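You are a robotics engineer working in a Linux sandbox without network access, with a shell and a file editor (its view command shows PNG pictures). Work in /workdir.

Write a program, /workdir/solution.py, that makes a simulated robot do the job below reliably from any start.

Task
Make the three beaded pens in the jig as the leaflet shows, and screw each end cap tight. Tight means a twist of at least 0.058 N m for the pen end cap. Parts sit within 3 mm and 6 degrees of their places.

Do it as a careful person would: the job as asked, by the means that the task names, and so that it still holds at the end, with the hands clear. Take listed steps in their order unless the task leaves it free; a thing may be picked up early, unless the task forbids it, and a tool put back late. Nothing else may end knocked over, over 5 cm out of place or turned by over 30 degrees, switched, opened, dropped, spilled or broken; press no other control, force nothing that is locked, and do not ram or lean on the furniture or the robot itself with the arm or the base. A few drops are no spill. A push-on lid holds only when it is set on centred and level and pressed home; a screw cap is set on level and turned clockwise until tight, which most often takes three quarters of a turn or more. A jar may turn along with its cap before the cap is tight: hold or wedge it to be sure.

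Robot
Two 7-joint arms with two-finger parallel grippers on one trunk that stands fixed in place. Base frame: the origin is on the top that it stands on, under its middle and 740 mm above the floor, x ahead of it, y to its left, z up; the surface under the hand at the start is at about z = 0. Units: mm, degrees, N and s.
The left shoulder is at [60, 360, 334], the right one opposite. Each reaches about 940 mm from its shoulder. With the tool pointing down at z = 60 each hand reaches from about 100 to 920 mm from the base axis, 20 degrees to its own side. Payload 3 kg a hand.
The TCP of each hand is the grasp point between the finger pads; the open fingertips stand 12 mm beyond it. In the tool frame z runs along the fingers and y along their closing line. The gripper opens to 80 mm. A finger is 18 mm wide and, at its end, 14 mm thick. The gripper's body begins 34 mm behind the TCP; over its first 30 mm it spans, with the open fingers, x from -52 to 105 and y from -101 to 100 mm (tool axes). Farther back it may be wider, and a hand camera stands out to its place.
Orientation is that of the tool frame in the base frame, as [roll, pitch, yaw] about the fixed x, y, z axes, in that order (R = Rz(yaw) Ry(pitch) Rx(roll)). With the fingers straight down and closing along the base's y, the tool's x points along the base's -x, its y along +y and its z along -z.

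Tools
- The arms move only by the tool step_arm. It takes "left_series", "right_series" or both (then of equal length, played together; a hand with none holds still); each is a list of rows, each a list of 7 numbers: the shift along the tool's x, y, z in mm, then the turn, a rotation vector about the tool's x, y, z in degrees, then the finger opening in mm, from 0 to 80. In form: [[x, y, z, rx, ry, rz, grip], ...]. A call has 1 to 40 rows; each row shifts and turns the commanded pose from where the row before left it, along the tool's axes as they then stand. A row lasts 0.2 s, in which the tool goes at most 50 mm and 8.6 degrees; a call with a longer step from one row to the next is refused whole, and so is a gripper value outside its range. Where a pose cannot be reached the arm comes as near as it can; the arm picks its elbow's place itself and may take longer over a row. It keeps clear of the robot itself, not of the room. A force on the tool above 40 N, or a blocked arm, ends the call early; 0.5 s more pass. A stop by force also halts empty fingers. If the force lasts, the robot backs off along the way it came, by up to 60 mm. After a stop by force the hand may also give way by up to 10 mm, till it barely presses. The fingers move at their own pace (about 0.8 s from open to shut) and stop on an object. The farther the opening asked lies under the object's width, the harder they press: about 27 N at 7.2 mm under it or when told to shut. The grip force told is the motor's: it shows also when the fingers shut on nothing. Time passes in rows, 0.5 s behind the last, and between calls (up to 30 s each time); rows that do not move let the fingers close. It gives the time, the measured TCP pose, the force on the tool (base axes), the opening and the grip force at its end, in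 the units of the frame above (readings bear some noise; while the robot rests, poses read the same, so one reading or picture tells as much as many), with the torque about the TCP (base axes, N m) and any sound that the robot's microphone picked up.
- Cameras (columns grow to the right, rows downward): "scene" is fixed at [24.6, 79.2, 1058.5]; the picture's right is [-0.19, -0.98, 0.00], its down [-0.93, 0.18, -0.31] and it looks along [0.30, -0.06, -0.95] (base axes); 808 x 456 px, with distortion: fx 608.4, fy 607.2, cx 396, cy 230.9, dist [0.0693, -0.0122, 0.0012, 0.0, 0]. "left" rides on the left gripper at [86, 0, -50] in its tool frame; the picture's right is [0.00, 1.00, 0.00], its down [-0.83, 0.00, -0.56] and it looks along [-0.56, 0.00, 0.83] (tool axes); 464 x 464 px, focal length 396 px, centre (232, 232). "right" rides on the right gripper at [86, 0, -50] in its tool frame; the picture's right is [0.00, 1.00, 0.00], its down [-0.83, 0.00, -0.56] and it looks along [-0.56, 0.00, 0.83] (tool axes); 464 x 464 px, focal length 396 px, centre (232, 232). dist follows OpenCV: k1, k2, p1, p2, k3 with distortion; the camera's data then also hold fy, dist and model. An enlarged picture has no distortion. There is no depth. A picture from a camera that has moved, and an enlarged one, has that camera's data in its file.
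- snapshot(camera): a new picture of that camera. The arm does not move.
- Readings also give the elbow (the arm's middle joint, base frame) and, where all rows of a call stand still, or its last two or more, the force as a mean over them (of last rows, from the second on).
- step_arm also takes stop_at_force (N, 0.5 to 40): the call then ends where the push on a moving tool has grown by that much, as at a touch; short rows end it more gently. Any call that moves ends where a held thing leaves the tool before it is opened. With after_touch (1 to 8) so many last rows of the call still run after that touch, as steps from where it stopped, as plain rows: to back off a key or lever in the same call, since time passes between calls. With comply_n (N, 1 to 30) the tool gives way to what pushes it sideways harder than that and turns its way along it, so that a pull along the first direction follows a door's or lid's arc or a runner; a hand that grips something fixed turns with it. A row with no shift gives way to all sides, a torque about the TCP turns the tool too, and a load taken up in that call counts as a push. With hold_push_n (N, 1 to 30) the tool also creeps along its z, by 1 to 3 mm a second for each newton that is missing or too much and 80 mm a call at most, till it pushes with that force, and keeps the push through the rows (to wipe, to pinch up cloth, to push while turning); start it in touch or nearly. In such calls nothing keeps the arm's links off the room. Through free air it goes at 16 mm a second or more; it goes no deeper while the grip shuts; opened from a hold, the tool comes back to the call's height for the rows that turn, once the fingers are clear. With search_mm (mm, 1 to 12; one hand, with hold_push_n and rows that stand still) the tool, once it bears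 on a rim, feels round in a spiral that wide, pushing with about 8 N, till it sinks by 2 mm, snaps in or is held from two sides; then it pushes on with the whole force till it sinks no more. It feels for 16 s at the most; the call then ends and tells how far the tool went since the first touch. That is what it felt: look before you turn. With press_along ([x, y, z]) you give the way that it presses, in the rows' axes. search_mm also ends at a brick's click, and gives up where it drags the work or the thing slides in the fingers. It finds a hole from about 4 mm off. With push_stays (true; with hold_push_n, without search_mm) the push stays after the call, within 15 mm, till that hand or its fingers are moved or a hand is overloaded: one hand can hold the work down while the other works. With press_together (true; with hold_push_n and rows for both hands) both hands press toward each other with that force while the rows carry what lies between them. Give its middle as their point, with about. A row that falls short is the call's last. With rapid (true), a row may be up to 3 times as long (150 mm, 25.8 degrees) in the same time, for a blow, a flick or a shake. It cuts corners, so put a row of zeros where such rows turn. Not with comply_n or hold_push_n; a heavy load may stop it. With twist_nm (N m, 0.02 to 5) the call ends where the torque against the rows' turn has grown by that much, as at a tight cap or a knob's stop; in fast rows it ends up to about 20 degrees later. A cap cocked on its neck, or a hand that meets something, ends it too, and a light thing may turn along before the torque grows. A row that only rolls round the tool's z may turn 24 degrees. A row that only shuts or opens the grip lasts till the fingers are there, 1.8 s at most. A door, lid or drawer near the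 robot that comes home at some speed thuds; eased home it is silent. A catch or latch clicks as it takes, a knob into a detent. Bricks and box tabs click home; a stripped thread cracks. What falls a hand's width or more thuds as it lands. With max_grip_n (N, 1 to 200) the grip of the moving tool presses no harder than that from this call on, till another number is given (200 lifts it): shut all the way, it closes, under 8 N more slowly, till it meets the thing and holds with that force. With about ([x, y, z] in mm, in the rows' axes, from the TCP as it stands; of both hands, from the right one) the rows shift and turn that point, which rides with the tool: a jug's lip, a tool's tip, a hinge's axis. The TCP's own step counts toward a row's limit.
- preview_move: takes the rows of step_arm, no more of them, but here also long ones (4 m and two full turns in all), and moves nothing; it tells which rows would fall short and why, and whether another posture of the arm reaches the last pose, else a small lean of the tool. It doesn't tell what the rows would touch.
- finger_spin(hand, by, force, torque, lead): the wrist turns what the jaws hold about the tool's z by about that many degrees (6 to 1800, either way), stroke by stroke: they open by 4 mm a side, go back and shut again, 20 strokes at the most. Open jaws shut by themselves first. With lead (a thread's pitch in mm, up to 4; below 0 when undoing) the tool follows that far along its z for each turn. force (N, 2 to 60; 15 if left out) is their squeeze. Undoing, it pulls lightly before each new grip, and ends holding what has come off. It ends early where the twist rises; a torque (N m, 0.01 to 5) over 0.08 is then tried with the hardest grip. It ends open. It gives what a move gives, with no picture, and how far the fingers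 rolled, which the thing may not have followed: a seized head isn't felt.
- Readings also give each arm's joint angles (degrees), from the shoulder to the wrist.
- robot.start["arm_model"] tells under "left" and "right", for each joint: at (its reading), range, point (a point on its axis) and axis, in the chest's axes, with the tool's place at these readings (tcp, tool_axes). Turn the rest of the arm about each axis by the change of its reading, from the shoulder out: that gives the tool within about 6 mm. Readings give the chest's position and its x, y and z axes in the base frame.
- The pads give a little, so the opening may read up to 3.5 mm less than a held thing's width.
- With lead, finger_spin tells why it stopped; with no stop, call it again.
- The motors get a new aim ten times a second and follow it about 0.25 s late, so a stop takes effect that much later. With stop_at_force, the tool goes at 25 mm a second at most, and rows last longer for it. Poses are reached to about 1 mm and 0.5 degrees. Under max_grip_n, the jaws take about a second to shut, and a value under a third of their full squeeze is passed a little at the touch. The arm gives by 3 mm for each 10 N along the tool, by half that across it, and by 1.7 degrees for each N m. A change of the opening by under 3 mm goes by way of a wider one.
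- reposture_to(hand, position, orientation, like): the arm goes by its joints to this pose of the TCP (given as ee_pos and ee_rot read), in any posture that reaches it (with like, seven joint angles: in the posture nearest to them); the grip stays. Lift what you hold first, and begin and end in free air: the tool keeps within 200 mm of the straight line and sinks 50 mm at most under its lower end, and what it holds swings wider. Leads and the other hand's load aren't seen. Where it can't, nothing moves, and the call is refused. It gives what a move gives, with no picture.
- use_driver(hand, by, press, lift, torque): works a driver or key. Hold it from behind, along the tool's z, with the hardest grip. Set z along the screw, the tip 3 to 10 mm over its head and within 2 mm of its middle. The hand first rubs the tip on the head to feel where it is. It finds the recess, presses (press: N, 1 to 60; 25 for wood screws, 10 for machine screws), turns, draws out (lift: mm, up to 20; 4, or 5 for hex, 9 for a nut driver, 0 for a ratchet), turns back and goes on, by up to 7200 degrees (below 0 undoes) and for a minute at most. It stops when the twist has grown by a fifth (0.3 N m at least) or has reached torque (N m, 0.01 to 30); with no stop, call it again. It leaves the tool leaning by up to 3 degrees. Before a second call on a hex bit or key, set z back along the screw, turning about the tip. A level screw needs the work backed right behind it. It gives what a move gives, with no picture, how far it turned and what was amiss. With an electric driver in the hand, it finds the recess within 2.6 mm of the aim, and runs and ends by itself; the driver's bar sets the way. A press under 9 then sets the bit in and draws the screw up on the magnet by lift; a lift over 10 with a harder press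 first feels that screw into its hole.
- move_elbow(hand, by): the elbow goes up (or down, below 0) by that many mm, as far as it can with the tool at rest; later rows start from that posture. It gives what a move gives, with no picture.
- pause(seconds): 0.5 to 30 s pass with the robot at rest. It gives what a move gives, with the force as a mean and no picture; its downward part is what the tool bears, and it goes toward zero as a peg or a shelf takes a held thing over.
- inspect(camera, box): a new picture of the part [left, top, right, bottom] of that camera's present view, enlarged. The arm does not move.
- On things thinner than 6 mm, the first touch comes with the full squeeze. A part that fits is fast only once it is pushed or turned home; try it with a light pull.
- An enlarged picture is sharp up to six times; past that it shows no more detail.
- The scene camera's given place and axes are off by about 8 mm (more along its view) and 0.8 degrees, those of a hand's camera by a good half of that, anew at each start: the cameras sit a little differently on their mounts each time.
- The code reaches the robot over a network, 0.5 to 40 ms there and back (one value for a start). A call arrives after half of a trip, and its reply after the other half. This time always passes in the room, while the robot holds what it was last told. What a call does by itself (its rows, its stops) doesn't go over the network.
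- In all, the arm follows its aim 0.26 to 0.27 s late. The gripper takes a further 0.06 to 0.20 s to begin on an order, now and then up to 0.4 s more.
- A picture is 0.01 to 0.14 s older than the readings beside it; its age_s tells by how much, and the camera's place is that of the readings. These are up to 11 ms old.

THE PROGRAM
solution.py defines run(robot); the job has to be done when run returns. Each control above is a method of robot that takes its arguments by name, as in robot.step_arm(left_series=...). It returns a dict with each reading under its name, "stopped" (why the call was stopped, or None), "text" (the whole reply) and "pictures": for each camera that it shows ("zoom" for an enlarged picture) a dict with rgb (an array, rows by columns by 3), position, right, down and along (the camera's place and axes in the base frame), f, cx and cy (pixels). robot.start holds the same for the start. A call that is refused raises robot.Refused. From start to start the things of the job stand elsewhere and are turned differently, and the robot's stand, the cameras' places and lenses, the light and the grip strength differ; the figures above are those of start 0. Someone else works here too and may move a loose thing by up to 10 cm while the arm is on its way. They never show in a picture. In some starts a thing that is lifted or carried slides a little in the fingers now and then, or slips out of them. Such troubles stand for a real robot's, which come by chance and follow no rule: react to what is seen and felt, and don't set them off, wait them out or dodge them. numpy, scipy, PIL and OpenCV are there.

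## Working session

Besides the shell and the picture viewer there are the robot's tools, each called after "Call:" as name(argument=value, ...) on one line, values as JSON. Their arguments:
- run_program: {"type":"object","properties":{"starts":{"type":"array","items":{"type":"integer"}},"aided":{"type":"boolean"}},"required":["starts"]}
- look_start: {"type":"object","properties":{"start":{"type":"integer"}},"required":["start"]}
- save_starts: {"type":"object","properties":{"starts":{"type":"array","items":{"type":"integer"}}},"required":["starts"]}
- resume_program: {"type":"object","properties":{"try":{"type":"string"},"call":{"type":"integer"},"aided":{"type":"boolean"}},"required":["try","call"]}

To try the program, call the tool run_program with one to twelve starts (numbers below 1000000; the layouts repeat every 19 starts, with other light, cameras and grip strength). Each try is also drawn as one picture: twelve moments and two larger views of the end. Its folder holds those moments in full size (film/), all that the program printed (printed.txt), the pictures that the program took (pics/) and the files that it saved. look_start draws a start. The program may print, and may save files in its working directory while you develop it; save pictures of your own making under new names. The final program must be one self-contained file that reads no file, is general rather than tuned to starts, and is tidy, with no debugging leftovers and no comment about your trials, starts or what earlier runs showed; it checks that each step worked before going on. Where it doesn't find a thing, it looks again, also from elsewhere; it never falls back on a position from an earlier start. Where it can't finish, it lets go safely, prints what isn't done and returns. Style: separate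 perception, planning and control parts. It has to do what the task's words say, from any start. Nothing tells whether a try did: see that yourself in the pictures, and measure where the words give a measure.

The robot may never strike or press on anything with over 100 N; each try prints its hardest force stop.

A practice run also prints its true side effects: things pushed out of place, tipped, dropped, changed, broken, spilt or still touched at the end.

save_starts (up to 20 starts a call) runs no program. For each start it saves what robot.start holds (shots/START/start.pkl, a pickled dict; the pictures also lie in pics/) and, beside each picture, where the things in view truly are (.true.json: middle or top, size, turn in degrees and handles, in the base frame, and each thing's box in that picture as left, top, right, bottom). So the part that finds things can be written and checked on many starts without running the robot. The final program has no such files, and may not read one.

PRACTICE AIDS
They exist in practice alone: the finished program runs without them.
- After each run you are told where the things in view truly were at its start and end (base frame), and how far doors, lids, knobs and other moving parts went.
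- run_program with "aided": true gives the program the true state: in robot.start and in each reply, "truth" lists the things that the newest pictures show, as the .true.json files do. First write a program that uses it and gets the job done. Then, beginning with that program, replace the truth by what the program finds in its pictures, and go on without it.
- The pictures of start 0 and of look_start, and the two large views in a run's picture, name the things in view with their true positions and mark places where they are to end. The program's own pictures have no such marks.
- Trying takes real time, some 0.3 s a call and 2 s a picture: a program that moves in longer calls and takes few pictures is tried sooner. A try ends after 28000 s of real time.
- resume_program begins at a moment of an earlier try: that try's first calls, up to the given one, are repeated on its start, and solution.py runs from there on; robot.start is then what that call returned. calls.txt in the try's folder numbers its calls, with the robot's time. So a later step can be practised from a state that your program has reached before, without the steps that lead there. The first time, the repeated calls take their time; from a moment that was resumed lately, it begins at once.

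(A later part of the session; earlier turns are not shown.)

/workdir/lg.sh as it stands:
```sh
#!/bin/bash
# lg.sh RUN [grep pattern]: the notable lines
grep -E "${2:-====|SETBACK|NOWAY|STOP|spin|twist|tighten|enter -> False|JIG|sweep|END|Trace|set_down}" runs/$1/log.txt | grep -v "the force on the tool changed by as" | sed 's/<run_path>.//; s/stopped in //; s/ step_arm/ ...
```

```bash
cd /workdir && for s in 5 24 19; do echo "== $s"; grep -E "^(SPIN|ST|CW|CCW)" runs/013_start$s/printed.txt | cut -c1-1000 | tr -d '(),' ; done; for s in 0 5; do grep -E "^(SPIN|ST|CW|CCW|[0-9])" runs/012_start$s/printed.txt | cut -c1-300 | head -12; done; ./lg.sh 016_start11 "spin|twist|tighten" 200
```

```text
== 5
SPIN 0.05 the jaws are shut and hold nothing 0.0 0 74.2
== 24
SPIN 0.08 None 1110.0 7 117.2
ST -93 154
SPIN 0.08 the twist at the wrist rose to the torque asked for 34.0 2 139.0
ST -90 148
CW 23.9 [-91 148 0.03 -92 148 0.0 -93 148 0.02 -94 148 0.0 -96 148 0.02 -97 148 0.0 -98 148 0.06 -99 148 0.05 -101 149 0.06 -101 148 0.04 -103 149 0.03 -104 148 0.08 -105 148 0.08 -106 148 0.03 -107 148 0.06 -108 148 0.08 -109 148 0.04 -109 148 0.11]
ST -90 148
CCW [-88 148 -0.02 -87 148 0.01 -85 148 0.01 -84 149 -0.01 -82 148 0.0 -81 149 -0.02 -79 148 0.03 -78 149 -0.05 -77 149 -0.03 -76 150 -0.05 -76 151 -0.08 -75 152 -0.06 -75 153 -0.04 -74 153 -0.07 -74 155 -0.07 -73 155 -0.07 -73 157 -0.08 -73 158 -0.09 -73 160 -0.06 -73 161 -0.04 -73 163 -0.05 -73 164 -0.06 -75 168 -0.05 -77 171 -0.04 -79 175 -0.01 -82 180 -0.01 -83 182 -0.01 -83 183 0.01 -83 185 0.01 -83 187 0.0 -83 188 -0.01 -83 189 0.01 -83 191 -0.04 -82 192 -0.05 -82 193 -0.03 -82 195 0.05 -82 196 -0.03 -82 197 -0.02 -82 199 -0.04 -82 200 -0.02 -82 202 -0.01 -83 204 -0.02 -83 206 0.02 -83 207 -0.02 -82 208 -0.03 -82 210 0.02 -82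 211 -0.04 -82 212 -0.02 -83 215 -0.03 -82 216 0.01]
== 19
SPIN 0.07 None 940.0 6 114.0
ST -98 85
SPIN 0.07 the twist at the wrist rose to the torque asked for 142.0 3 138.6
ST -95 294
CW 43.3 [-96 293 -0.02 -97 293 0.02 -98 293 0.01 -99 293 0.0 -101 293 0.03 -102 293 0.04 -103 293 0.06 -104 293 0.08 -105 293 0.09 -107 293 0.08 -107 292 0.05]
ST -98 293
CCW [-96 294 -0.02 -94 293 -0.02 -93 294 0.01 -91 293 -0.01 -89 293 -0.01 -88 293 -0.01 -87 294 0.01 -85 293 0.0 -84 293 0.0 -82 293 -0.01 -81 294 0.0 -79 293 -0.05 -78 293 -0.04 -77 294 -0.06 -76 294 -0.08 -75 295 -0.09 -75 297 -0.07 -74 297 -0.09 -74 299 -0.04 -73 299 -0.04 -73 300 -0.1 -73 302 -0.07 -73 303 -0.08 -73 305 -0.06 -74 307 -0.1 -75 310 -0.04 -76 312 -0.02 -77 315 -0.03 -78 317 0.0 -79 320 -0.01 -80 322 -0.04 -81 325 -0.01 -81 327 0.01 -81 328 0.01 -82 330 -0.02 -82 332 0.03 -82 333 -0.01 -82 335 0.01 -82 336 0.02 -82 338 -0.01 -81 338 -0.05 -81 340 0.04 -81 341 -0.06 -81 343 -0.02 -81 344 0.01 -81 346 0.02 -81 347 -0.03 -81 349 -0.02 -81 350 -0.04 -81 352 -0.01]
0 None None -161.1 11.9 0.012+-0.021 n barrel [342.0, 70.0, 81.0] -95.0 t1;  end cap [342.0, 69.0, 151.0] -158.0 t1;
1 None None -166.4 11.9 0.008+-0.029 n barrel [342.0, 70.0, 81.0] -100.0 t1;  end cap [342.0, 69.0, 151.0] -163.0 t1;
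2 None None -171.0 12.0 0.056+-0.021 n barrel [343.0, 70.0, 81.0] -103.0 t1;  end cap [342.0, 69.0, 151.0] -167.0 t1;
3 None None -176.2 12.0 0.050+-0.024 n barrel [343.0, 70.0, 81.0] -104.0 t0;  end cap [342.0, 70.0, 151.0] -171.0 t0;
4 None None 179.0 12.0 0.062+-0.013 n barrel [343.0, 70.0, 81.0] -105.0 t0;  end cap [342.0, 70.0, 151.0] -172.0 t0;
5 None None 173.8 11.9 0.078+-0.025 n barrel [343.0, 70.0, 81.0] -106.0 t0;  end cap [342.0, 70.0, 151.0] -173.0 t0;
6 None None 168.7 11.9 0.060+-0.013 n barrel [343.0, 70.0, 81.0] -106.0 t0;  end cap [342.0, 70.0, 151.0] -173.0 t0;
7 None None 163.9 11.9 0.050+-0.017 n barrel [343.0, 70.0, 81.0] -106.0 t0;  end cap [343.0, 70.0, 151.0] -173.0 t0;
8 None None 158.9 12.0 0.076+-0.021 n barrel [343.0, 70.0, 81.0] -108.0 t1;  end cap [342.0, 70.0, 151.0] -175.0 t1;
9 None None 153.9 12.0 0.068+-0.017 n barrel [343.0, 70.0, 81.0] -111.0 t0;  end cap [342.0, 70.0, 151.0] -178.0 t0;
10 None None 149.0 12.0 0.066+-0.014 n barrel [343.0, 70.0, 81.0] -114.0 t0;  end cap [343.0, 70.0, 151.0] 179.0 t0;
11 None None 143.9 11.7 0.004+-0.022 n barrel [343.0, 70.0, 81.0] -118.0 t0;  end cap [343.0, 70.0, 151.0] 176.0 t0;
0 None None -161.0 12.0 0.064+-0.008 n barrel [343.0, 70.0, 81.0] -105.0 t0;  end cap [343.0, 70.0, 151.0] 43.0 t0;
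1 None None -166.1 12.1 0.068+-0.007 n barrel [343.0, 70.0, 81.0] -108.0 t0;  end cap [343.0, 69.0, 151.0] 40.0 t0;
2 None None -170.9 12.1 0.072+-0.012 n barrel [344.0, 70.0, 81.0] -111.0 t1;  end cap [344.0, 70.0, 151.0] 37.0 t1;
3 None None -175.9 12.2 0.050+-0.019 n barrel [343.0, 70.0, 82.0] -114.0 t0;  end cap [344.0, 70.0, 152.0] 34.0 t1;
4 None None 178.9 12.2 -0.004+-0.027 n barrel [343.0, 70.0, 82.0] -119.0 t0;  end cap [344.0, 70.0, 152.0] 29.0 t0;
5 None None 174.0 12.2 -0.038+-0.020 n barrel [343.0, 70.0, 82.0] -125.0 t0;  end cap [343.0, 70.0, 152.0] 24.0 t0;
6 None None 169.0 12.2 -0.050+-0.009 n barrel [343.0, 70.0, 82.0] -130.0 t0;  end cap [343.0, 70.0, 152.0] 19.0 t0;
7 None None 164.1 12.1 -0.054+-0.022 n barrel [343.0, 70.0, 82.0] -136.0 t0;  end cap [342.0, 70.0, 152.0] 12.0 t0;
8 None None 158.9 12.1 -0.008+-0.007 n barrel [343.0, 70.0, 81.0] -141.0 t0;  end cap [343.0, 70.0, 151.0] 7.0 t0;
9 None None 153.9 12.1 -0.008+-0.028 n barrel [343.0, 70.0, 81.0] -146.0 t0;  end cap [343.0, 69.0, 151.0] 2.0 t0;
10 None None 149.0 12.1 -0.010+-0.020 n barrel [343.0, 70.0, 81.0] -151.0 t0;  end cap [343.0, 69.0, 151.0] -3.0 t0;
11 None None 144.0 12.1 0.008+-0.007 n barrel [343.0, 70.0, 81.0] -156.0 t0;  end cap [343.0, 69.0, 151.0] -8.0 t0;
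1044  1553 tighten black
1061  1647   spin 1150.0 7 [ 343.3 -100.3  153.7]
1062  1683   STOP right finger_spin the twist at the wrist rose to the torque asked for {} [ 343.3 -100.2  153.2] F [-0.3, -1.0, -1.0]
1062  1683   spin 268.0 4 [ 343.3 -100.2  153.2]
1109  1735   twist -0.008 yaw 107.5 en barrel 22  red bead -140 tern bead -17 rple bead 101 n end cap -176
1161  1786   twist 0.053 yaw 98.5 en barrel 13  red bead -149 tern bead -26 rple bead 92 n end cap 175
1188  1813   twist 0.055 yaw 97.5 en barrel 13  red bead -149 tern bead -27 rple bead 92 n end cap 174
1215  1841   twist 0.052 yaw 96.5 en barrel 12  red bead -150 tern bead -28 rple bead 91 n end cap 173
1242  1868   twist 0.051 yaw 95.5 en barrel 11  red bead -151 tern bead -28 rple bead 90 n end cap 173
1269  1895   twist 0.051 yaw 94.5 en barrel 10  red bead -152 tern bead -30 rple bead 89 n end cap 171
1296  1922   twist 0.051 yaw 93.5 en barrel 9  red bead -153 tern bead -30 rple bead 88 n end cap 170
1437  2054  tighten -> False
```

```bash
cd /workdir && ls src dev runs && wc -l src/*.py && cat src/a_head.py src/b1_camera.py
```

```text
dev:
an.py
ba.py
ba2.py
base.py
cal.py
ds.py
e1.py
e10.py
e2.py
e3.py
e4.py
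e5.py
e6.py
e7.py
e8.py
e9.py
ed.py
f1.py
f2.py
f3.py
f4.py
f5.py
fit1.py
hook.py
kin.py
lib.py
p1.py
parts_view.py
rec.py
s1.py
t1.py
tune.py

runs:
002_start1
003_start3
004_start3
005_start0
006_start0
007_start0
008_start0
009_start0
010_start0
011_start0
012_start0
012_start5
013_start0
013_start19
013_start24
013_start5
014_start0
014_start10
014_start11
014_start13
014_start14
014_start16
014_start17
014_start18
014_start2
014_start4
014_start8
014_start9
015_start0
015_start2
016_start0
016_start11
016_start2
016_start5

src:
a_head.py
b1_camera.py
b2_fit.py
b3_shapes.py
b4_scene.py
b5_survey.py
c_plan.py
d_arm.py
e_cell.py
f_job.py
   107 src/a_head.py
   140 src/b1_camera.py
   223 src/b2_fit.py
   168 src/b3_shapes.py
   217 src/b4_scene.py
   215 src/b5_survey.py
   297 src/c_plan.py
   192 src/d_arm.py
   202 src/e_cell.py
   224 src/f_job.py
  1985 total
"""Makes three beaded pens in their jig and screws their end caps tight.

Units are mm, degrees, N and s; places are given in the robot's base frame.
The file has four parts: perception, planning, control and the job itself.
"""
from dataclasses import dataclass, field, replace
from itertools import islice, product

import cv2
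import numpy as np
from scipy import fft, ndimage, optimize
from scipy.spatial.transform import Rotation

UP = np.array([0.0, 0.0, 1.0])
CAMERA_AT = np.array([86.0, 0.0, -50.0])            # hand camera, tool frame; its axes are right, down, along
CAMERA_AXES = np.array([[0.0, -0.8269, -0.5623], [1.0, 0.0, 0.0], [0.0, -0.5623, 0.8269]])
CAMERA_DOWN_TILT = 34.0                             # the tool's tilt that makes it look straight down


class Setback(Exception):
    """A step did not work; it can be tried again."""


class Dropped(Setback):
    """The part that was held is no longer in the fingers."""


def unit(v):
    v = np.asarray(v, float)
    return v / np.sqrt((v * v).sum(-1, keepdims=True) + 1e-24)


def cross(a, b):
    a, b = np.asarray(a), np.asarray(b)
    return a[..., [1, 2, 0]] * b[..., [2, 0, 1]] - a[..., [2, 0, 1]] * b[..., [1, 2, 0]]


def wrap(angle, period=360.0):
    return (angle + period / 2) % period - period / 2


def heading(yaw):
    angle = np.radians(yaw)
    return np.stack([np.cos(angle), np.sin(angle), 0.0 * angle], -1)


def bearing(v):
    return float(np.degrees(np.arctan2(v[1], v[0])))


def turn(rotvec):
    return Rotation.from_rotvec(rotvec, degrees=True).as_matrix()


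def rotvec_of(matrix):
    return Rotation.from_matrix(matrix).as_rotvec(degrees=True)


def angle_between(a, b):
    return float(np.degrees(np.arccos(np.clip(unit(a) @ unit(b), -1.0, 1.0))))


def turn_onto(a, b):
    """The least turn that takes one direction to another."""
    return turn(angle_between(a, b) * unit(cross(a, b)))


def tool_axes(yaw, tilt):
    """Tool frame with a level closing line. At tilt 0 the fingers point down and the
    camera looks toward the yaw; a positive tilt raises the camera."""
    ahead, across = heading(yaw), heading(np.add(yaw, 90))
    c, s = np.cos(np.radians(tilt))[..., None], np.sin(np.radians(tilt))[..., None]
    return np.stack([s * UP - c * ahead, across, -c * UP - s * ahead], -1)


@dataclass(frozen=True)
class Pose:
    """A tool pose. The yaw is not wrapped, so that it also tells the way round."""
    p: np.ndarray
    yaw: float
    tilt: float = 0.0

    @property
    def R(self):
        return tool_axes(self.yaw, self.tilt)

    def shifted(self, shift):
        return replace(self, p=self.p + shift)

    def raised(self, dz):
        return self.shifted(dz * UP)

    def at_height(self, z):
        return self.raised(z - self.p[2])

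    def toward(self, other, share):
        return Pose(self.p + share * (other.p - self.p), self.yaw + share * (other.yaw - self.yaw),
                    self.tilt + share * (other.tilt - self.tilt))

    @staticmethod
    def putting(point, place, yaw, tilt):
        """The pose that puts a point of the tool frame at a place."""
        return Pose(place - tool_axes(yaw, tilt) @ point, yaw, tilt)

    @staticmethod
    def looking_at(place, yaw, tilt, distance):
        return Pose.putting(CAMERA_AT + distance * CAMERA_AXES[:, 2], np.asarray(place, float), yaw, tilt)


# ======================================================================================
# Perception: cameras
# ======================================================================================

class Camera:
    """A hand camera: how far it sits off its nominal mount (shift and turn, own axes), how
    well that is known, and how far its arm's frame lies off the common one."""

    def __init__(self):
        self.error, self.doubt, self.arm_offset = np.zeros(6), 9.0, np.zeros(3)


class View:
    """One picture together with the poses of its camera and of the tool that bears it."""

    def __init__(self, picture, camera, opening):
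        self.rgb, self.camera, self.opening = np.asarray(picture["rgb"], np.uint8), camera, opening
        self.f, self.centre = float(picture["f"]), np.array([picture["cx"], picture["cy"]]) - 0.5
        u, _, vt = np.linalg.svd(np.column_stack([picture["right"], picture["down"], picture["along"]]))
        self.nominal = np.array(picture["position"], float), u @ vt
        self.place()

    def place(self):
        position, axes = self.nominal
        self.eye = position + self.camera.arm_offset + axes @ self.camera.error[:3]
        self.axes = axes @ turn(self.camera.error[3:])
        self.tool_R = axes @ CAMERA_AXES.T
        self.tool_p = position + self.camera.arm_offset - self.tool_R @ CAMERA_AT

    def depth(self, points):
        return (np.asarray(points, float) - self.eye) @ self.axes[:, 2]

    def project(self, points):
        local = (np.asarray(points, float) - self.eye) @ self.axes
        return self.centre + self.f * local[..., :2] / np.maximum(local[..., 2:], 1.0)

    def rays(self, pixels):
        flat = (np.asarray(pixels, float) - self.centre) / self.f
        return unit(np.concatenate([flat, np.ones_like(flat[..., :1])], -1) @ self.axes.T)

    def on_level(self, pixels, z):
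        rays = self.rays(pixels)
        return self.eye + rays * ((z - self.eye[2]) / np.minimum(rays[..., 2:], -1e-3))

    def shows(self, points):
        """Whether these points lie in the picture with no finger before them."""
        pixels, doubt = self.project(points), self.camera.doubt
        inside = ((pixels >= 2) & (pixels <= np.array(self.rgb.shape[1::-1]) - 3)).all(-1)
        eye, ray = (self.eye - self.tool_p) @ self.tool_R, (points - self.eye) @ self.tool_R
        inward, onward = np.maximum(-ray[..., 0], 1e-6), np.maximum(ray[..., 2], 1e-6)
        enter = (eye[0] - 9.0 - doubt) / inward
        leave = np.minimum(np.minimum((eye[0] + 11.0) / inward, (12.0 + doubt - eye[2]) / onward), 1.0)
        return inside & ((leave < enter) | (np.abs(eye[1] + leave * ray[..., 1]) < self.opening / 2 - doubt))


def match_features(views):
    """Pairs of views with the pixels at which both show the same spots."""
    sift, found = cv2.SIFT_create(900, contrastThreshold=0.015, enable_precise_upscale=True), []
    for view in views:
        rows, columns = np.indices(view.rgb.shape[:2])
        mask = view.shows(view.eye + 400 * view.rays(np.dstack([columns, rows]))).astype(np.uint8)
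        points, descriptors = sift.detectAndCompute(cv2.cvtColor(view.rgb, cv2.COLOR_RGB2GRAY), mask)
        found.append((np.array([point.pt for point in points]), descriptors))
    pairs = []
    for i, (points_i, descriptors_i) in enumerate(found):
        for j, (points_j, descriptors_j) in enumerate(found[:i]):
            if min(len(points_i), len(points_j)) < 8 or np.linalg.norm(views[i].eye - views[j].eye) < 40:
                continue
            good = np.array([(a.queryIdx, a.trainIdx) for a, b in cv2.BFMatcher().knnMatch(descriptors_i, descriptors_j, k=2)
                             if a.distance < 0.75 * b.distance])
            if len(good) >= 6:
                pairs.append((views[i], views[j], points_i[good[:, 0]], points_j[good[:, 1]]))
    return pairs


def epipolar_errors(a, b, pixels_a, pixels_b):
    base, rays_b = unit(b.eye - a.eye), b.rays(pixels_b)
    normal_a, normal_b = cross(base, a.rays(pixels_a)), cross(base, rays_b)
    return a.f * (normal_a * rays_b).sum(1) / np.sqrt((normal_a ** 2 + normal_b ** 2).sum(1))


def triangulate(a, b, pixels_a, pixels_b):
    rays_a, rays_b = a.rays(pixels_a), b.rays(pixels_b)
    across = cross(rays_a, rays_b)
    reach = (cross(b.eye - a.eye, rays_b) * across).sum(1) / np.maximum((across ** 2).sum(1), 1e-9)
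    return a.eye + rays_a * reach[:, None]


def calibrate(cameras, views):
    """Finds the two cameras' errors from spots seen in several views. Returns those spots."""
    pairs = match_features(views)
    spread = np.array(2 * [12.0, 12.0, 12.0, 1.0, 1.0, 1.0] + 3 * [0.7])

    def errors(x):
        for camera, error, sign in zip(cameras, (x[:6], x[6:12]), (0.5, -0.5)):
            camera.error, camera.arm_offset = error, sign * x[12:]
        for view in views:
            view.place()
        return [epipolar_errors(*pair) for pair in pairs]

    x = np.zeros(15)
    for scale in (5.0, 2.0, 0.8, 0.4, 0.25):
        kept = [np.abs(error) < 4 * scale for error in errors(x)]
        pairs = [(a, b, pa[keep], pb[keep]) for (a, b, pa, pb), keep in zip(pairs, kept) if keep.sum() >= 5]
        x = optimize.least_squares(lambda x: np.concatenate([*errors(x), 0.25 * x / spread]), x,
                                   loss="soft_l1", f_scale=scale, max_nfev=4).x
    errors(x)
    for camera in cameras:
        camera.doubt = 3.0
    return np.vstack([np.zeros((0, 3))] + [triangulate(*pair) for pair in pairs])


def calibrate_near(camera, sightings, middle):
    """Refines a camera's error from close views of known places, given as (view, place,
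    pixel). The places may be turned together about their middle."""
    start, spread = np.concatenate([camera.error, camera.arm_offset, [0.0]]), np.array([3, 3, 3, 0.5, 0.5, 0.5, 2, 2, 2, 1])

    def errors(x):
        camera.error, camera.arm_offset, R = x[:6], x[6:9], turn(x[9] * UP)
        for view, _, _ in sightings:
            view.place()
        return np.concatenate([(view.project(middle + R @ (place - middle)) - pixel) * view.depth(place) / view.f
                               for view, place, pixel in sightings] + [0.15 * (x - start) / spread])

    x = optimize.least_squares(errors, start, loss="soft_l1", f_scale=0.2).x
    camera.doubt = 0.8
    return np.abs(errors(x)).mean()


def stitch(whole, quarters):
    """One fine picture from the enlarged quarters of a picture, evened out to its brightness."""
    rows = np.asarray(whole["rgb"]).shape[0] // 2
    evened = []
    for (i, j), quarter in zip(product((0, 1), repeat=2), quarters):
        wanted = np.asarray(whole["rgb"])[i * rows:(i + 1) * rows, j * rows:(j + 1) * rows].mean((0, 1))
        rgb = np.asarray(quarter["rgb"], np.float32)
        evened.append(np.clip(rgb * wanted / np.maximum(rgb.mean((0, 1)), 1.0), 0, 255).astype(np.uint8))
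    return {**quarters[0], "rgb": np.vstack([np.hstack(evened[:2]), np.hstack(evened[2:])])}
```

```bash
cd /workdir && cat src/c_plan.py
```

```text
# ======================================================================================
# Planning: the arm's reach and the hand's bulk
# ======================================================================================

class Kinematics:
    """An arm's joints, to tell which poses it can take."""

    def __init__(self, model, chest_p, chest_R):
        self.zero, self.limits = np.array(model["at"]), np.array(model["range"]) + [3.0, -3.0]
        self.points, self.axes = chest_p + np.array(model["point"]) @ chest_R.T, unit(model["axis"]) @ chest_R.T
        self.tcp, self.tool = chest_p + chest_R @ model["tcp"], chest_R @ np.transpose(model["tool_axes"])
        self.shoulder, self.sense = self.points[0], np.sign(self.axes[0, 2])

    def azimuth(self, place):
        return bearing(place - self.shoulder)

    def radius(self, place):
        return float(np.linalg.norm((place - self.shoulder)[:2]))

    def middle_yaw(self, place):
        """The yaw at a place from which the wrist can turn equally far both ways."""
        return self.azimuth(place) - self.sense * self.limits[6].mean()

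    def yaws(self, place, yaws):
        """Each way round by which the wrist can have these yaws at a place."""
        middle, half = self.middle_yaw(place), np.ptp(self.limits[6]) / 2 - 8.0
        return [yaw + lap for yaw in yaws for lap in (-360, 0, 360) if abs(yaw + lap - middle) <= half]

    def upright(self, pose):
        """Joint angles, with the elbow up, that come roughly to a pose."""
        azimuth = self.azimuth(pose.p)
        return [self.sense * azimuth, -10.0, 0.0, 130.0, 0.0, 55.0, self.sense * (azimuth - pose.yaw)]

    def forward(self, angles):
        R, shift, points, axes = np.tile(np.eye(3), (len(angles), 1, 1)), 0.0, [], []
        for point, axis, angle in zip(self.points, self.axes, (angles - self.zero).T):
            points.append(R @ point + shift)
            axes.append(R @ axis)
            R = R @ turn(np.outer(angle, axis))
            shift = points[-1] - R @ point
        return R @ self.tcp + shift, R @ self.tool, np.stack(points, 1), np.stack(axes, 1)

    def solve(self, poses):
        """For each pose: whether it is in reach, the joint angles and the joints' places."""
        p, R = np.array([pose.p for pose in poses]), tool_axes(*np.transpose([(pose.yaw, pose.tilt) for pose in poses]))
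        angles = np.array([self.upright(pose) for pose in poses])
        for _ in range(30):
            tcp, tool, points, axes = self.forward(angles)
            miss = np.hstack([p - tcp, 200 * np.radians(rotvec_of(R @ tool.transpose(0, 2, 1)))])
            reached = np.linalg.norm(miss, axis=1) < 2.0
            if reached.all():
                break
            slopes = np.concatenate([cross(axes, tcp[:, None] - points), 200 * axes], 2)
            for _ in range(2):
                step = np.degrees(slopes @ np.linalg.solve(slopes.transpose(0, 2, 1) @ slopes + 150 * np.eye(6), miss[..., None]))[..., 0]
                slopes = slopes * ~np.where(step > 0, angles >= self.limits[:, 1], angles <= self.limits[:, 0])[..., None]
            angles = np.clip(angles + step / np.maximum(np.abs(step).max(1, keepdims=True) / 20, 1), *self.limits.T)
        return reached, angles, points


def balls_in(low, high, radius, step, margin=0.0):
    """Balls (x, y, z, radius) that line a box."""
    low, high = np.add(low, radius), np.subtract(high, radius)
    ticks = [np.linspace(a, b, 1 + int(np.ceil(max(b - a, 0) / step))) for a, b in zip(low, high)]
    centres = np.array(list(product(*ticks)))
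    centres = centres[(np.isclose(centres, low) | np.isclose(centres, high)).any(1)]
    return np.column_stack([centres, np.full(len(centres), radius + margin)])


FINGER = np.vstack([balls_in([-9, 0, -5], [9, 14.4, 12], 0.0, 3.8), balls_in([-10, 4, -15], [10, 21, -3], 3.0, 6.0, 1.0),
                    balls_in([-11, 10, -34], [11, 26, -14], 3.0, 6.0, 1.0)])
HAND = np.vstack([balls_in([-19, -101, -150], [19, 101, -34], 10.0, 15.0, 4.0), balls_in([-52, -11, -80], [-28, 11, -44], 8.0, 9.0, 4.0),
                  [[x, 0, z, radius] for x, z, radius in ((90, -65, 22), (66, -76, 13), (52, -83, 13), (38, -90, 13))],
                  [[*centre, 15.0] for z in (-117, -140) for centre in circle(34, z, 12)[:-1]], [[0, 0, -165, 50], [0, 0, -210, 55]]])


def balls_of(part):
    """Balls that cover a part."""
    along = np.arange(min(part.kind.radius - part.kind.length / 2, 0.0), part.kind.length / 2 - part.kind.radius + 4, 8.0)
    return np.column_stack([part.p + along[:, None] * part.axis, np.full(len(along), part.kind.radius + 1)])


def clearances(scene, poses, openings, but=None, load=None, joints=None):
    """For each pose how far the hand keeps from the table and its slabs, and from all else."""
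    p, R = np.array([pose.p for pose in poses]), tool_axes(*np.transpose([(pose.yaw, pose.tilt) for pose in poses]))
    spread = np.broadcast_to(openings, len(poses))[:, None, None] * R[:, None, :, 1] / 2
    groups = [(FINGER, spread), (FINGER * [1, -1, 1, 1], -spread), (HAND, 0.0)] + ([(balls_of(load), 0.0)] if load else [])
    groups = [((p[:, None] + shift + balls[:, :3] @ R.transpose(0, 2, 1)).astype(np.float32), balls[:, 3]) for balls, shift in groups]
    if joints is not None:
        forearm = joints[:, 4:5] + np.linspace(0, 1, 7)[:, None] * (joints[:, 3:4] - joints[:, 4:5])
        groups.append((forearm, np.full(7, 62.0)))
    slabs, others, floor, rest = scene.slabs(), scene.obstacles(but), np.inf, np.inf
    for centres, radii in groups:
        horizon = radii.max() + 25.0
        floor = np.minimum(floor, (np.minimum(distance_to(slabs, centres, horizon), centres[..., 2]) - radii).min(1))
        rest = np.minimum(rest, (distance_to(others, centres, horizon) - radii).min(1))
    return floor, rest


# ======================================================================================
# Planning: choosing poses and ways
# ======================================================================================

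FINGER_PLAY = 7.0       # how much wider than a part the fingers are opened


@dataclass
class Option:
    cost: float
    pose: Pose
    opening: float
    load: Part = None           # the part as it lies in the tool frame
    direct: bool = True         # whether, so held, it can go straight onto its pen

    @property
    def width(self):
        return self.opening - FINGER_PLAY


def cheapest(options, surcharge, batch=48):
    """Yields the options in the order of their cost plus a surcharge that is dear to work out."""
    options, ready = sorted(options, key=lambda option: option.cost), []
    while options or ready:
        if options and (not ready or options[0].cost < ready[0].cost):
            some, options = options[:batch], options[batch:]
            ready += [replace(option, cost=option.cost + extra) for option, extra in zip(some, surcharge(some)) if np.isfinite(extra)]
            ready.sort(key=lambda option: option.cost)
        else:
            yield ready.pop(0)


def workable(scene, kinematics, options, least, ample, but=None, load=None, least_floor=0.8):
    """Yields the options that are in reach and keep the least clearance; ample clearance counts in their favour."""
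    def surcharge(some):
        poses = [option.pose for option in some]
        reached, _, joints = kinematics.solve(poses)
        floor, rest = clearances(scene, poses, [option.opening for option in some], but, load, joints)
        return np.where(reached & (floor > least_floor) & (rest > least), 4 * np.clip((ample - rest) / (ample - least), 0, 1) ** 2, np.inf)

    return cheapest(options, surcharge)


def strain(kinematics, pose):
    """How awkward a pose is for the arm."""
    radius, twist = kinematics.radius(pose.p), pose.yaw - kinematics.middle_yaw(pose.p)
    return max(300 - radius, radius - 640, 0) / 60 + (twist / 130) ** 4


def viewpoints(scene, kinematics, place, depths, yaw, opening, load, eyes, but=None, lean=0):
    """Poses with the fingers pointing at a place, near a yaw and a lean, that see it from elsewhere than the eyes given."""
    screens, options = scene.screens(but), []
    for (rank, depth), tilt, way in product(enumerate(depths), (0, -20, 20, 40), kinematics.yaws(place, yaw + np.arange(-180, 180, 20))):
        pose = Pose.putting([0, 0, depth], place, way, tilt)
        eye = pose.p + pose.R @ CAMERA_AT
        apart = min([angle_between(eye - place, other - place) for other in eyes], default=90.0)
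        cost = rank + abs(tilt - lean) / 15 + abs(way - yaw) / 80 + (max(38 - apart, 0) / 9) ** 2 + strain(kinematics, pose)
        options.append(Option(cost, pose, opening))
    return (option for option in workable(scene, kinematics, options, 8.0, 14.0, load=load)
            if in_sight(screens, option.pose.p + option.pose.R @ CAMERA_AT, place, skip=20.0))


def overviews(scene, kinematics, place, height, yaw, opening, load):
    """Poses that look down on a place."""
    options = [Option(abs(way - yaw) / 80 + abs(tilt - CAMERA_DOWN_TILT) / 8, Pose.looking_at(place, way, tilt, height), opening)
               for tilt in (CAMERA_DOWN_TILT, 20, 5, 48) for way in kinematics.yaws(place, range(-180, 180, 20))]
    return workable(scene, kinematics, options, 15.0, 24.0, load=load)


def closings(part):
    """Yaws to grip a part at, each with the turn that the pads then give it and how far it stays askew."""
    kind, grid = part.kind, np.arange(-180.0, 180.0, 15.0)
    if kind.flats:
        lines = [sign * part.R @ heading(flat) for flat in kind.flats for sign in (1, -1)]
        lines = [line for line in lines if abs(line[2]) < 0.55]
        return [(bearing(line) - 90, turn_onto(line, unit(line * [1, 1, 0])), 0.1 * angle_between(line, line * [1, 1, 0])) for line in lines]
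    found = []
    for yaw in np.append(grid, wrap(bearing(part.axis) + np.array([0, 180]))):
        line = heading(yaw + 90)
        askew = abs(angle_between(part.axis, line) - 90)
        squared = turn_onto(part.axis, part.axis - (part.axis @ line) * line)
        found += [(yaw, np.eye(3), askew)] if kind is ROUND or askew > 85 else [(yaw, squared, 0.3 * askew)] if askew < 16 else []
    return found


def upright_tilts(load):
    """The tool's tilts at which the part that it holds stands upright."""
    tilts = [np.degrees(np.arctan2(sign * load.axis[0], -sign * load.axis[2])) for sign in ((1, -1) if load.kind.reversible else (1,))]
    return sorted((float(tilt) for tilt in tilts if abs(tilt) < 100), key=abs)


def grasps(scene, kinematics, part):
    """Ways to grip a part, the best first."""
    options, kind = [], part.kind
    for yaw, squaring, askew in closings(part):
        squared = replace(part, R=squaring @ part.R)
        width = 3.0 if kind is BARREL else 2 * np.abs(kind.shape.points @ squared.R.T @ heading(yaw + 90)).max()
        height = part.p[2] - scene.level(part.p)
        for way, tilt, aside in product(kinematics.yaws(part.p, [yaw]), (0, 12, -12, 24, -24, -32, 35, 45), (0, 3, -3)):
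            c, s = np.cos(np.radians(tilt)), np.sin(np.radians(tilt))
            if kind is BARREL:
                pose, poor = Pose.putting([aside, 0, 0], part.tip - 20 * part.axis, way, tilt), 0.0
            else:
                x = float(np.clip(aside - tilt / 7, -6, 6))
                z = max(3.0, (12 * c + 9 * abs(s) + 1.7 - height + x * s) / c)
                pose, poor = Pose.putting([x, 0, z], part.p, way, tilt), max(z - 7.0 - 3 * (kind is DAISY), 0) ** 2 / 2
            load = squared.seen_from(pose.p, pose.R)
            tilts = [abs(tilt) for tilt in upright_tilts(load) if askew < 6 and (kind is not CAP or abs(tilt) < 5)]
            cost = abs(tilt) / 20 + abs(aside) / 2.5 + poor + strain(kinematics, pose) + (kind is DAISY and width > 15) / 2
            if poor < 3:
                options += [Option(cost + askew / 2 + tilts[0] / 25, pose, width + FINGER_PLAY, load)] if tilts else []
                options.append(Option(cost + 9 + min(askew, 8) / 2 + lean_left(load, tilt) / 8, pose, width + FINGER_PLAY, load, direct=False))
    return workable(scene, kinematics, options, 0.8, 5.0, but=part)


SET_DOWN_TILTS = (0, 12, -12, 24, -24, -32, 35, 45, 50)


def lean_left(load, tilt):
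    """How far from upright a held part can be set down."""
    axes = tool_axes(np.zeros(len(SET_DOWN_TILTS)), np.array(SET_DOWN_TILTS))[:, 2] @ load.axis
    return float(np.degrees(np.arccos(min((np.abs(axes) if load.kind.reversible else axes).max(), 1.0))))


def free_spots(scene, kinematics, near):
    """Places on the bare table with room all round, in easy reach."""
    spots = Plan(15.0, (150, -480), (470, 480)).points(1.0).reshape(-1, 3)
    room = np.minimum(distance_to(scene.obstacles() + scene.slabs(), spots, 50.0), distance_to(scene.screens(), spots + 45 * UP, 130.0) / 2.6)
    radius = np.linalg.norm((spots - kinematics.shoulder)[:, :2], axis=1)
    on_table = spots[:, 1].clip(scene.barrel_board.p[1] - 100, scene.peg_board.p[1] + 120) == spots[:, 1]
    cost = (50 - room) / 5 + np.maximum(np.abs(radius - 480) - 110, 0) / 15 + np.linalg.norm(spots - near, axis=1) / 400
    order = [i for i in np.argsort(cost) if room[i] > 20 and on_table[i]]
    return [(spots[i] * [1, 1, 0], cost[i]) for i in order[:40:5]]


def set_downs(scene, kinematics, load, opening, near):
    """Ways to stand a held part on the table, as nearly upright as may be."""
    options = []
    tilts = [*SET_DOWN_TILTS, *(tilt for tilt in upright_tilts(load) if -33 < tilt < 50)]
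    for (spot, cost), tilt in product(free_spots(scene, kinematics, near), tilts):
        placed = load.carried(np.zeros(3), tool_axes(0.0, tilt))
        fingertips = -(12 * np.cos(np.radians(tilt)) + 9 * abs(np.sin(np.radians(tilt))))
        lowest = placed.p[2] + (load.kind.shape.points @ placed.R[2]).min()
        height = max(0.2 - lowest, 1.2 - fingertips)
        for way in kinematics.yaws(spot, range(-180, 180, 30)):
            pose = Pose.putting(load.p, spot, way, tilt).at_height(height)
            options.append(Option(cost + placed.lean / 4 + abs(tilt) / 60 + (height + lowest) / 4 + strain(kinematics, pose), pose, opening, load))
    return workable(scene, kinematics, options, 4.0, 15.0)


def placings(scene, kinematics, load, opening, pen, near_yaw):
    """Ways to let go of a held part on its pen, or of a barrel in its socket."""
    kind, options = load.kind, []
    if kind is BARREL:
        places, wanted = [scene.socket(pen) + (PLATE_TOP - SOCKET_TOP + BARREL_HALF) * UP], bearing(scene.jig.R[:, 1])
    else:
        rises = [seat_height(kind, pen)] if kind is CAP else [max(seat_height(kind, pen) + 2, BARREL_HALF - depth) for depth in (28, 21, 14, 8)]
        places, wanted = [pen.barrel.p + rise * pen.barrel.axis for rise in rises], bearing(scene.jig.R[:, 0])
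    for (rank, place), tilt in product(enumerate(places), upright_tilts(load)):
        tilt = 0.0 if abs(tilt) < 1.5 or kind is CAP else tilt
        own = bearing(tool_axes(0.0, tilt) @ load.R[:, 0])
        yaws = wanted - own + np.arange(0, 360, kind.period) if kind.period else np.arange(0, 360, 15.0)
        for way in kinematics.yaws(place, wrap(yaws)):
            pose = Pose.putting(load.p, place, way, tilt)
            options.append(Option(rank / 2 + abs(tilt) / 25 + abs(way - near_yaw) / 200 + (kind is CAP and way < kinematics.middle_yaw(place) - 30) * 3 + strain(kinematics, pose), pose, opening, load))
    return workable(scene, kinematics, options, 0.8, 4.0)


def entering(load, pose, mouth):
    """The pose, turned like the one given, that puts a held part's lower end at a mouth."""
    return Pose.putting(min(load.ends, key=lambda end: pose.R[2] @ end), mouth, pose.yaw, pose.tilt)


def sweep(kinematics, start, goal):
    """Poses from one to another, swinging round the shoulder."""
    (r0, a0), (r1, a1) = ((kinematics.radius(pose.p), kinematics.azimuth(pose.p)) for pose in (start, goal))
    count = 1 + int(max(np.linalg.norm(goal.p - start.p) / 35, np.hypot(goal.yaw - start.yaw, goal.tilt - start.tilt) / 14))
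    poses = [(start.toward(goal, share), share) for share in np.linspace(0, 1, count + 1)]
    return [replace(pose, p=kinematics.shoulder + (r0 + share * (r1 - r0)) * heading(a0 + share * (a1 - a0))).at_height(pose.p[2]) for pose, share in poses]


def routes(scene, kinematics, start, goal, opening, load):
    """Yields ways, each in legs: straight up, round the shoulder and straight down; the lowest first."""
    lowest = max(start.p[2], goal.p[2])
    azimuth = (kinematics.azimuth(start.p) + kinematics.azimuth(goal.p)) / 2
    between = Pose(kinematics.shoulder + 450 * heading(azimuth), (start.yaw + goal.yaw) / 2)
    for stops in ([start, goal], [start, between, goal]):
        found = 0
        for height in lowest + np.array([0, 25, 50, 80, 115, 150, 200, 260, 330]):
            high = [stop.at_height(height) for stop in stops]
            way = [pose for a, b in zip(high, high[1:]) for pose in sweep(kinematics, a, b)]
            least = np.clip(np.linalg.norm((goal.p - start.p)[:2]) / 4 + abs(goal.yaw - start.yaw) / 4, 3.0, 18.0)
            if found < 2 and height < 520 and np.min(clearances(scene, way, opening, load=load)) > least:
                found += 1
                if kinematics.solve(way)[0][1:].all():
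                    yield [[way[0]], way[1:], [goal]]
```

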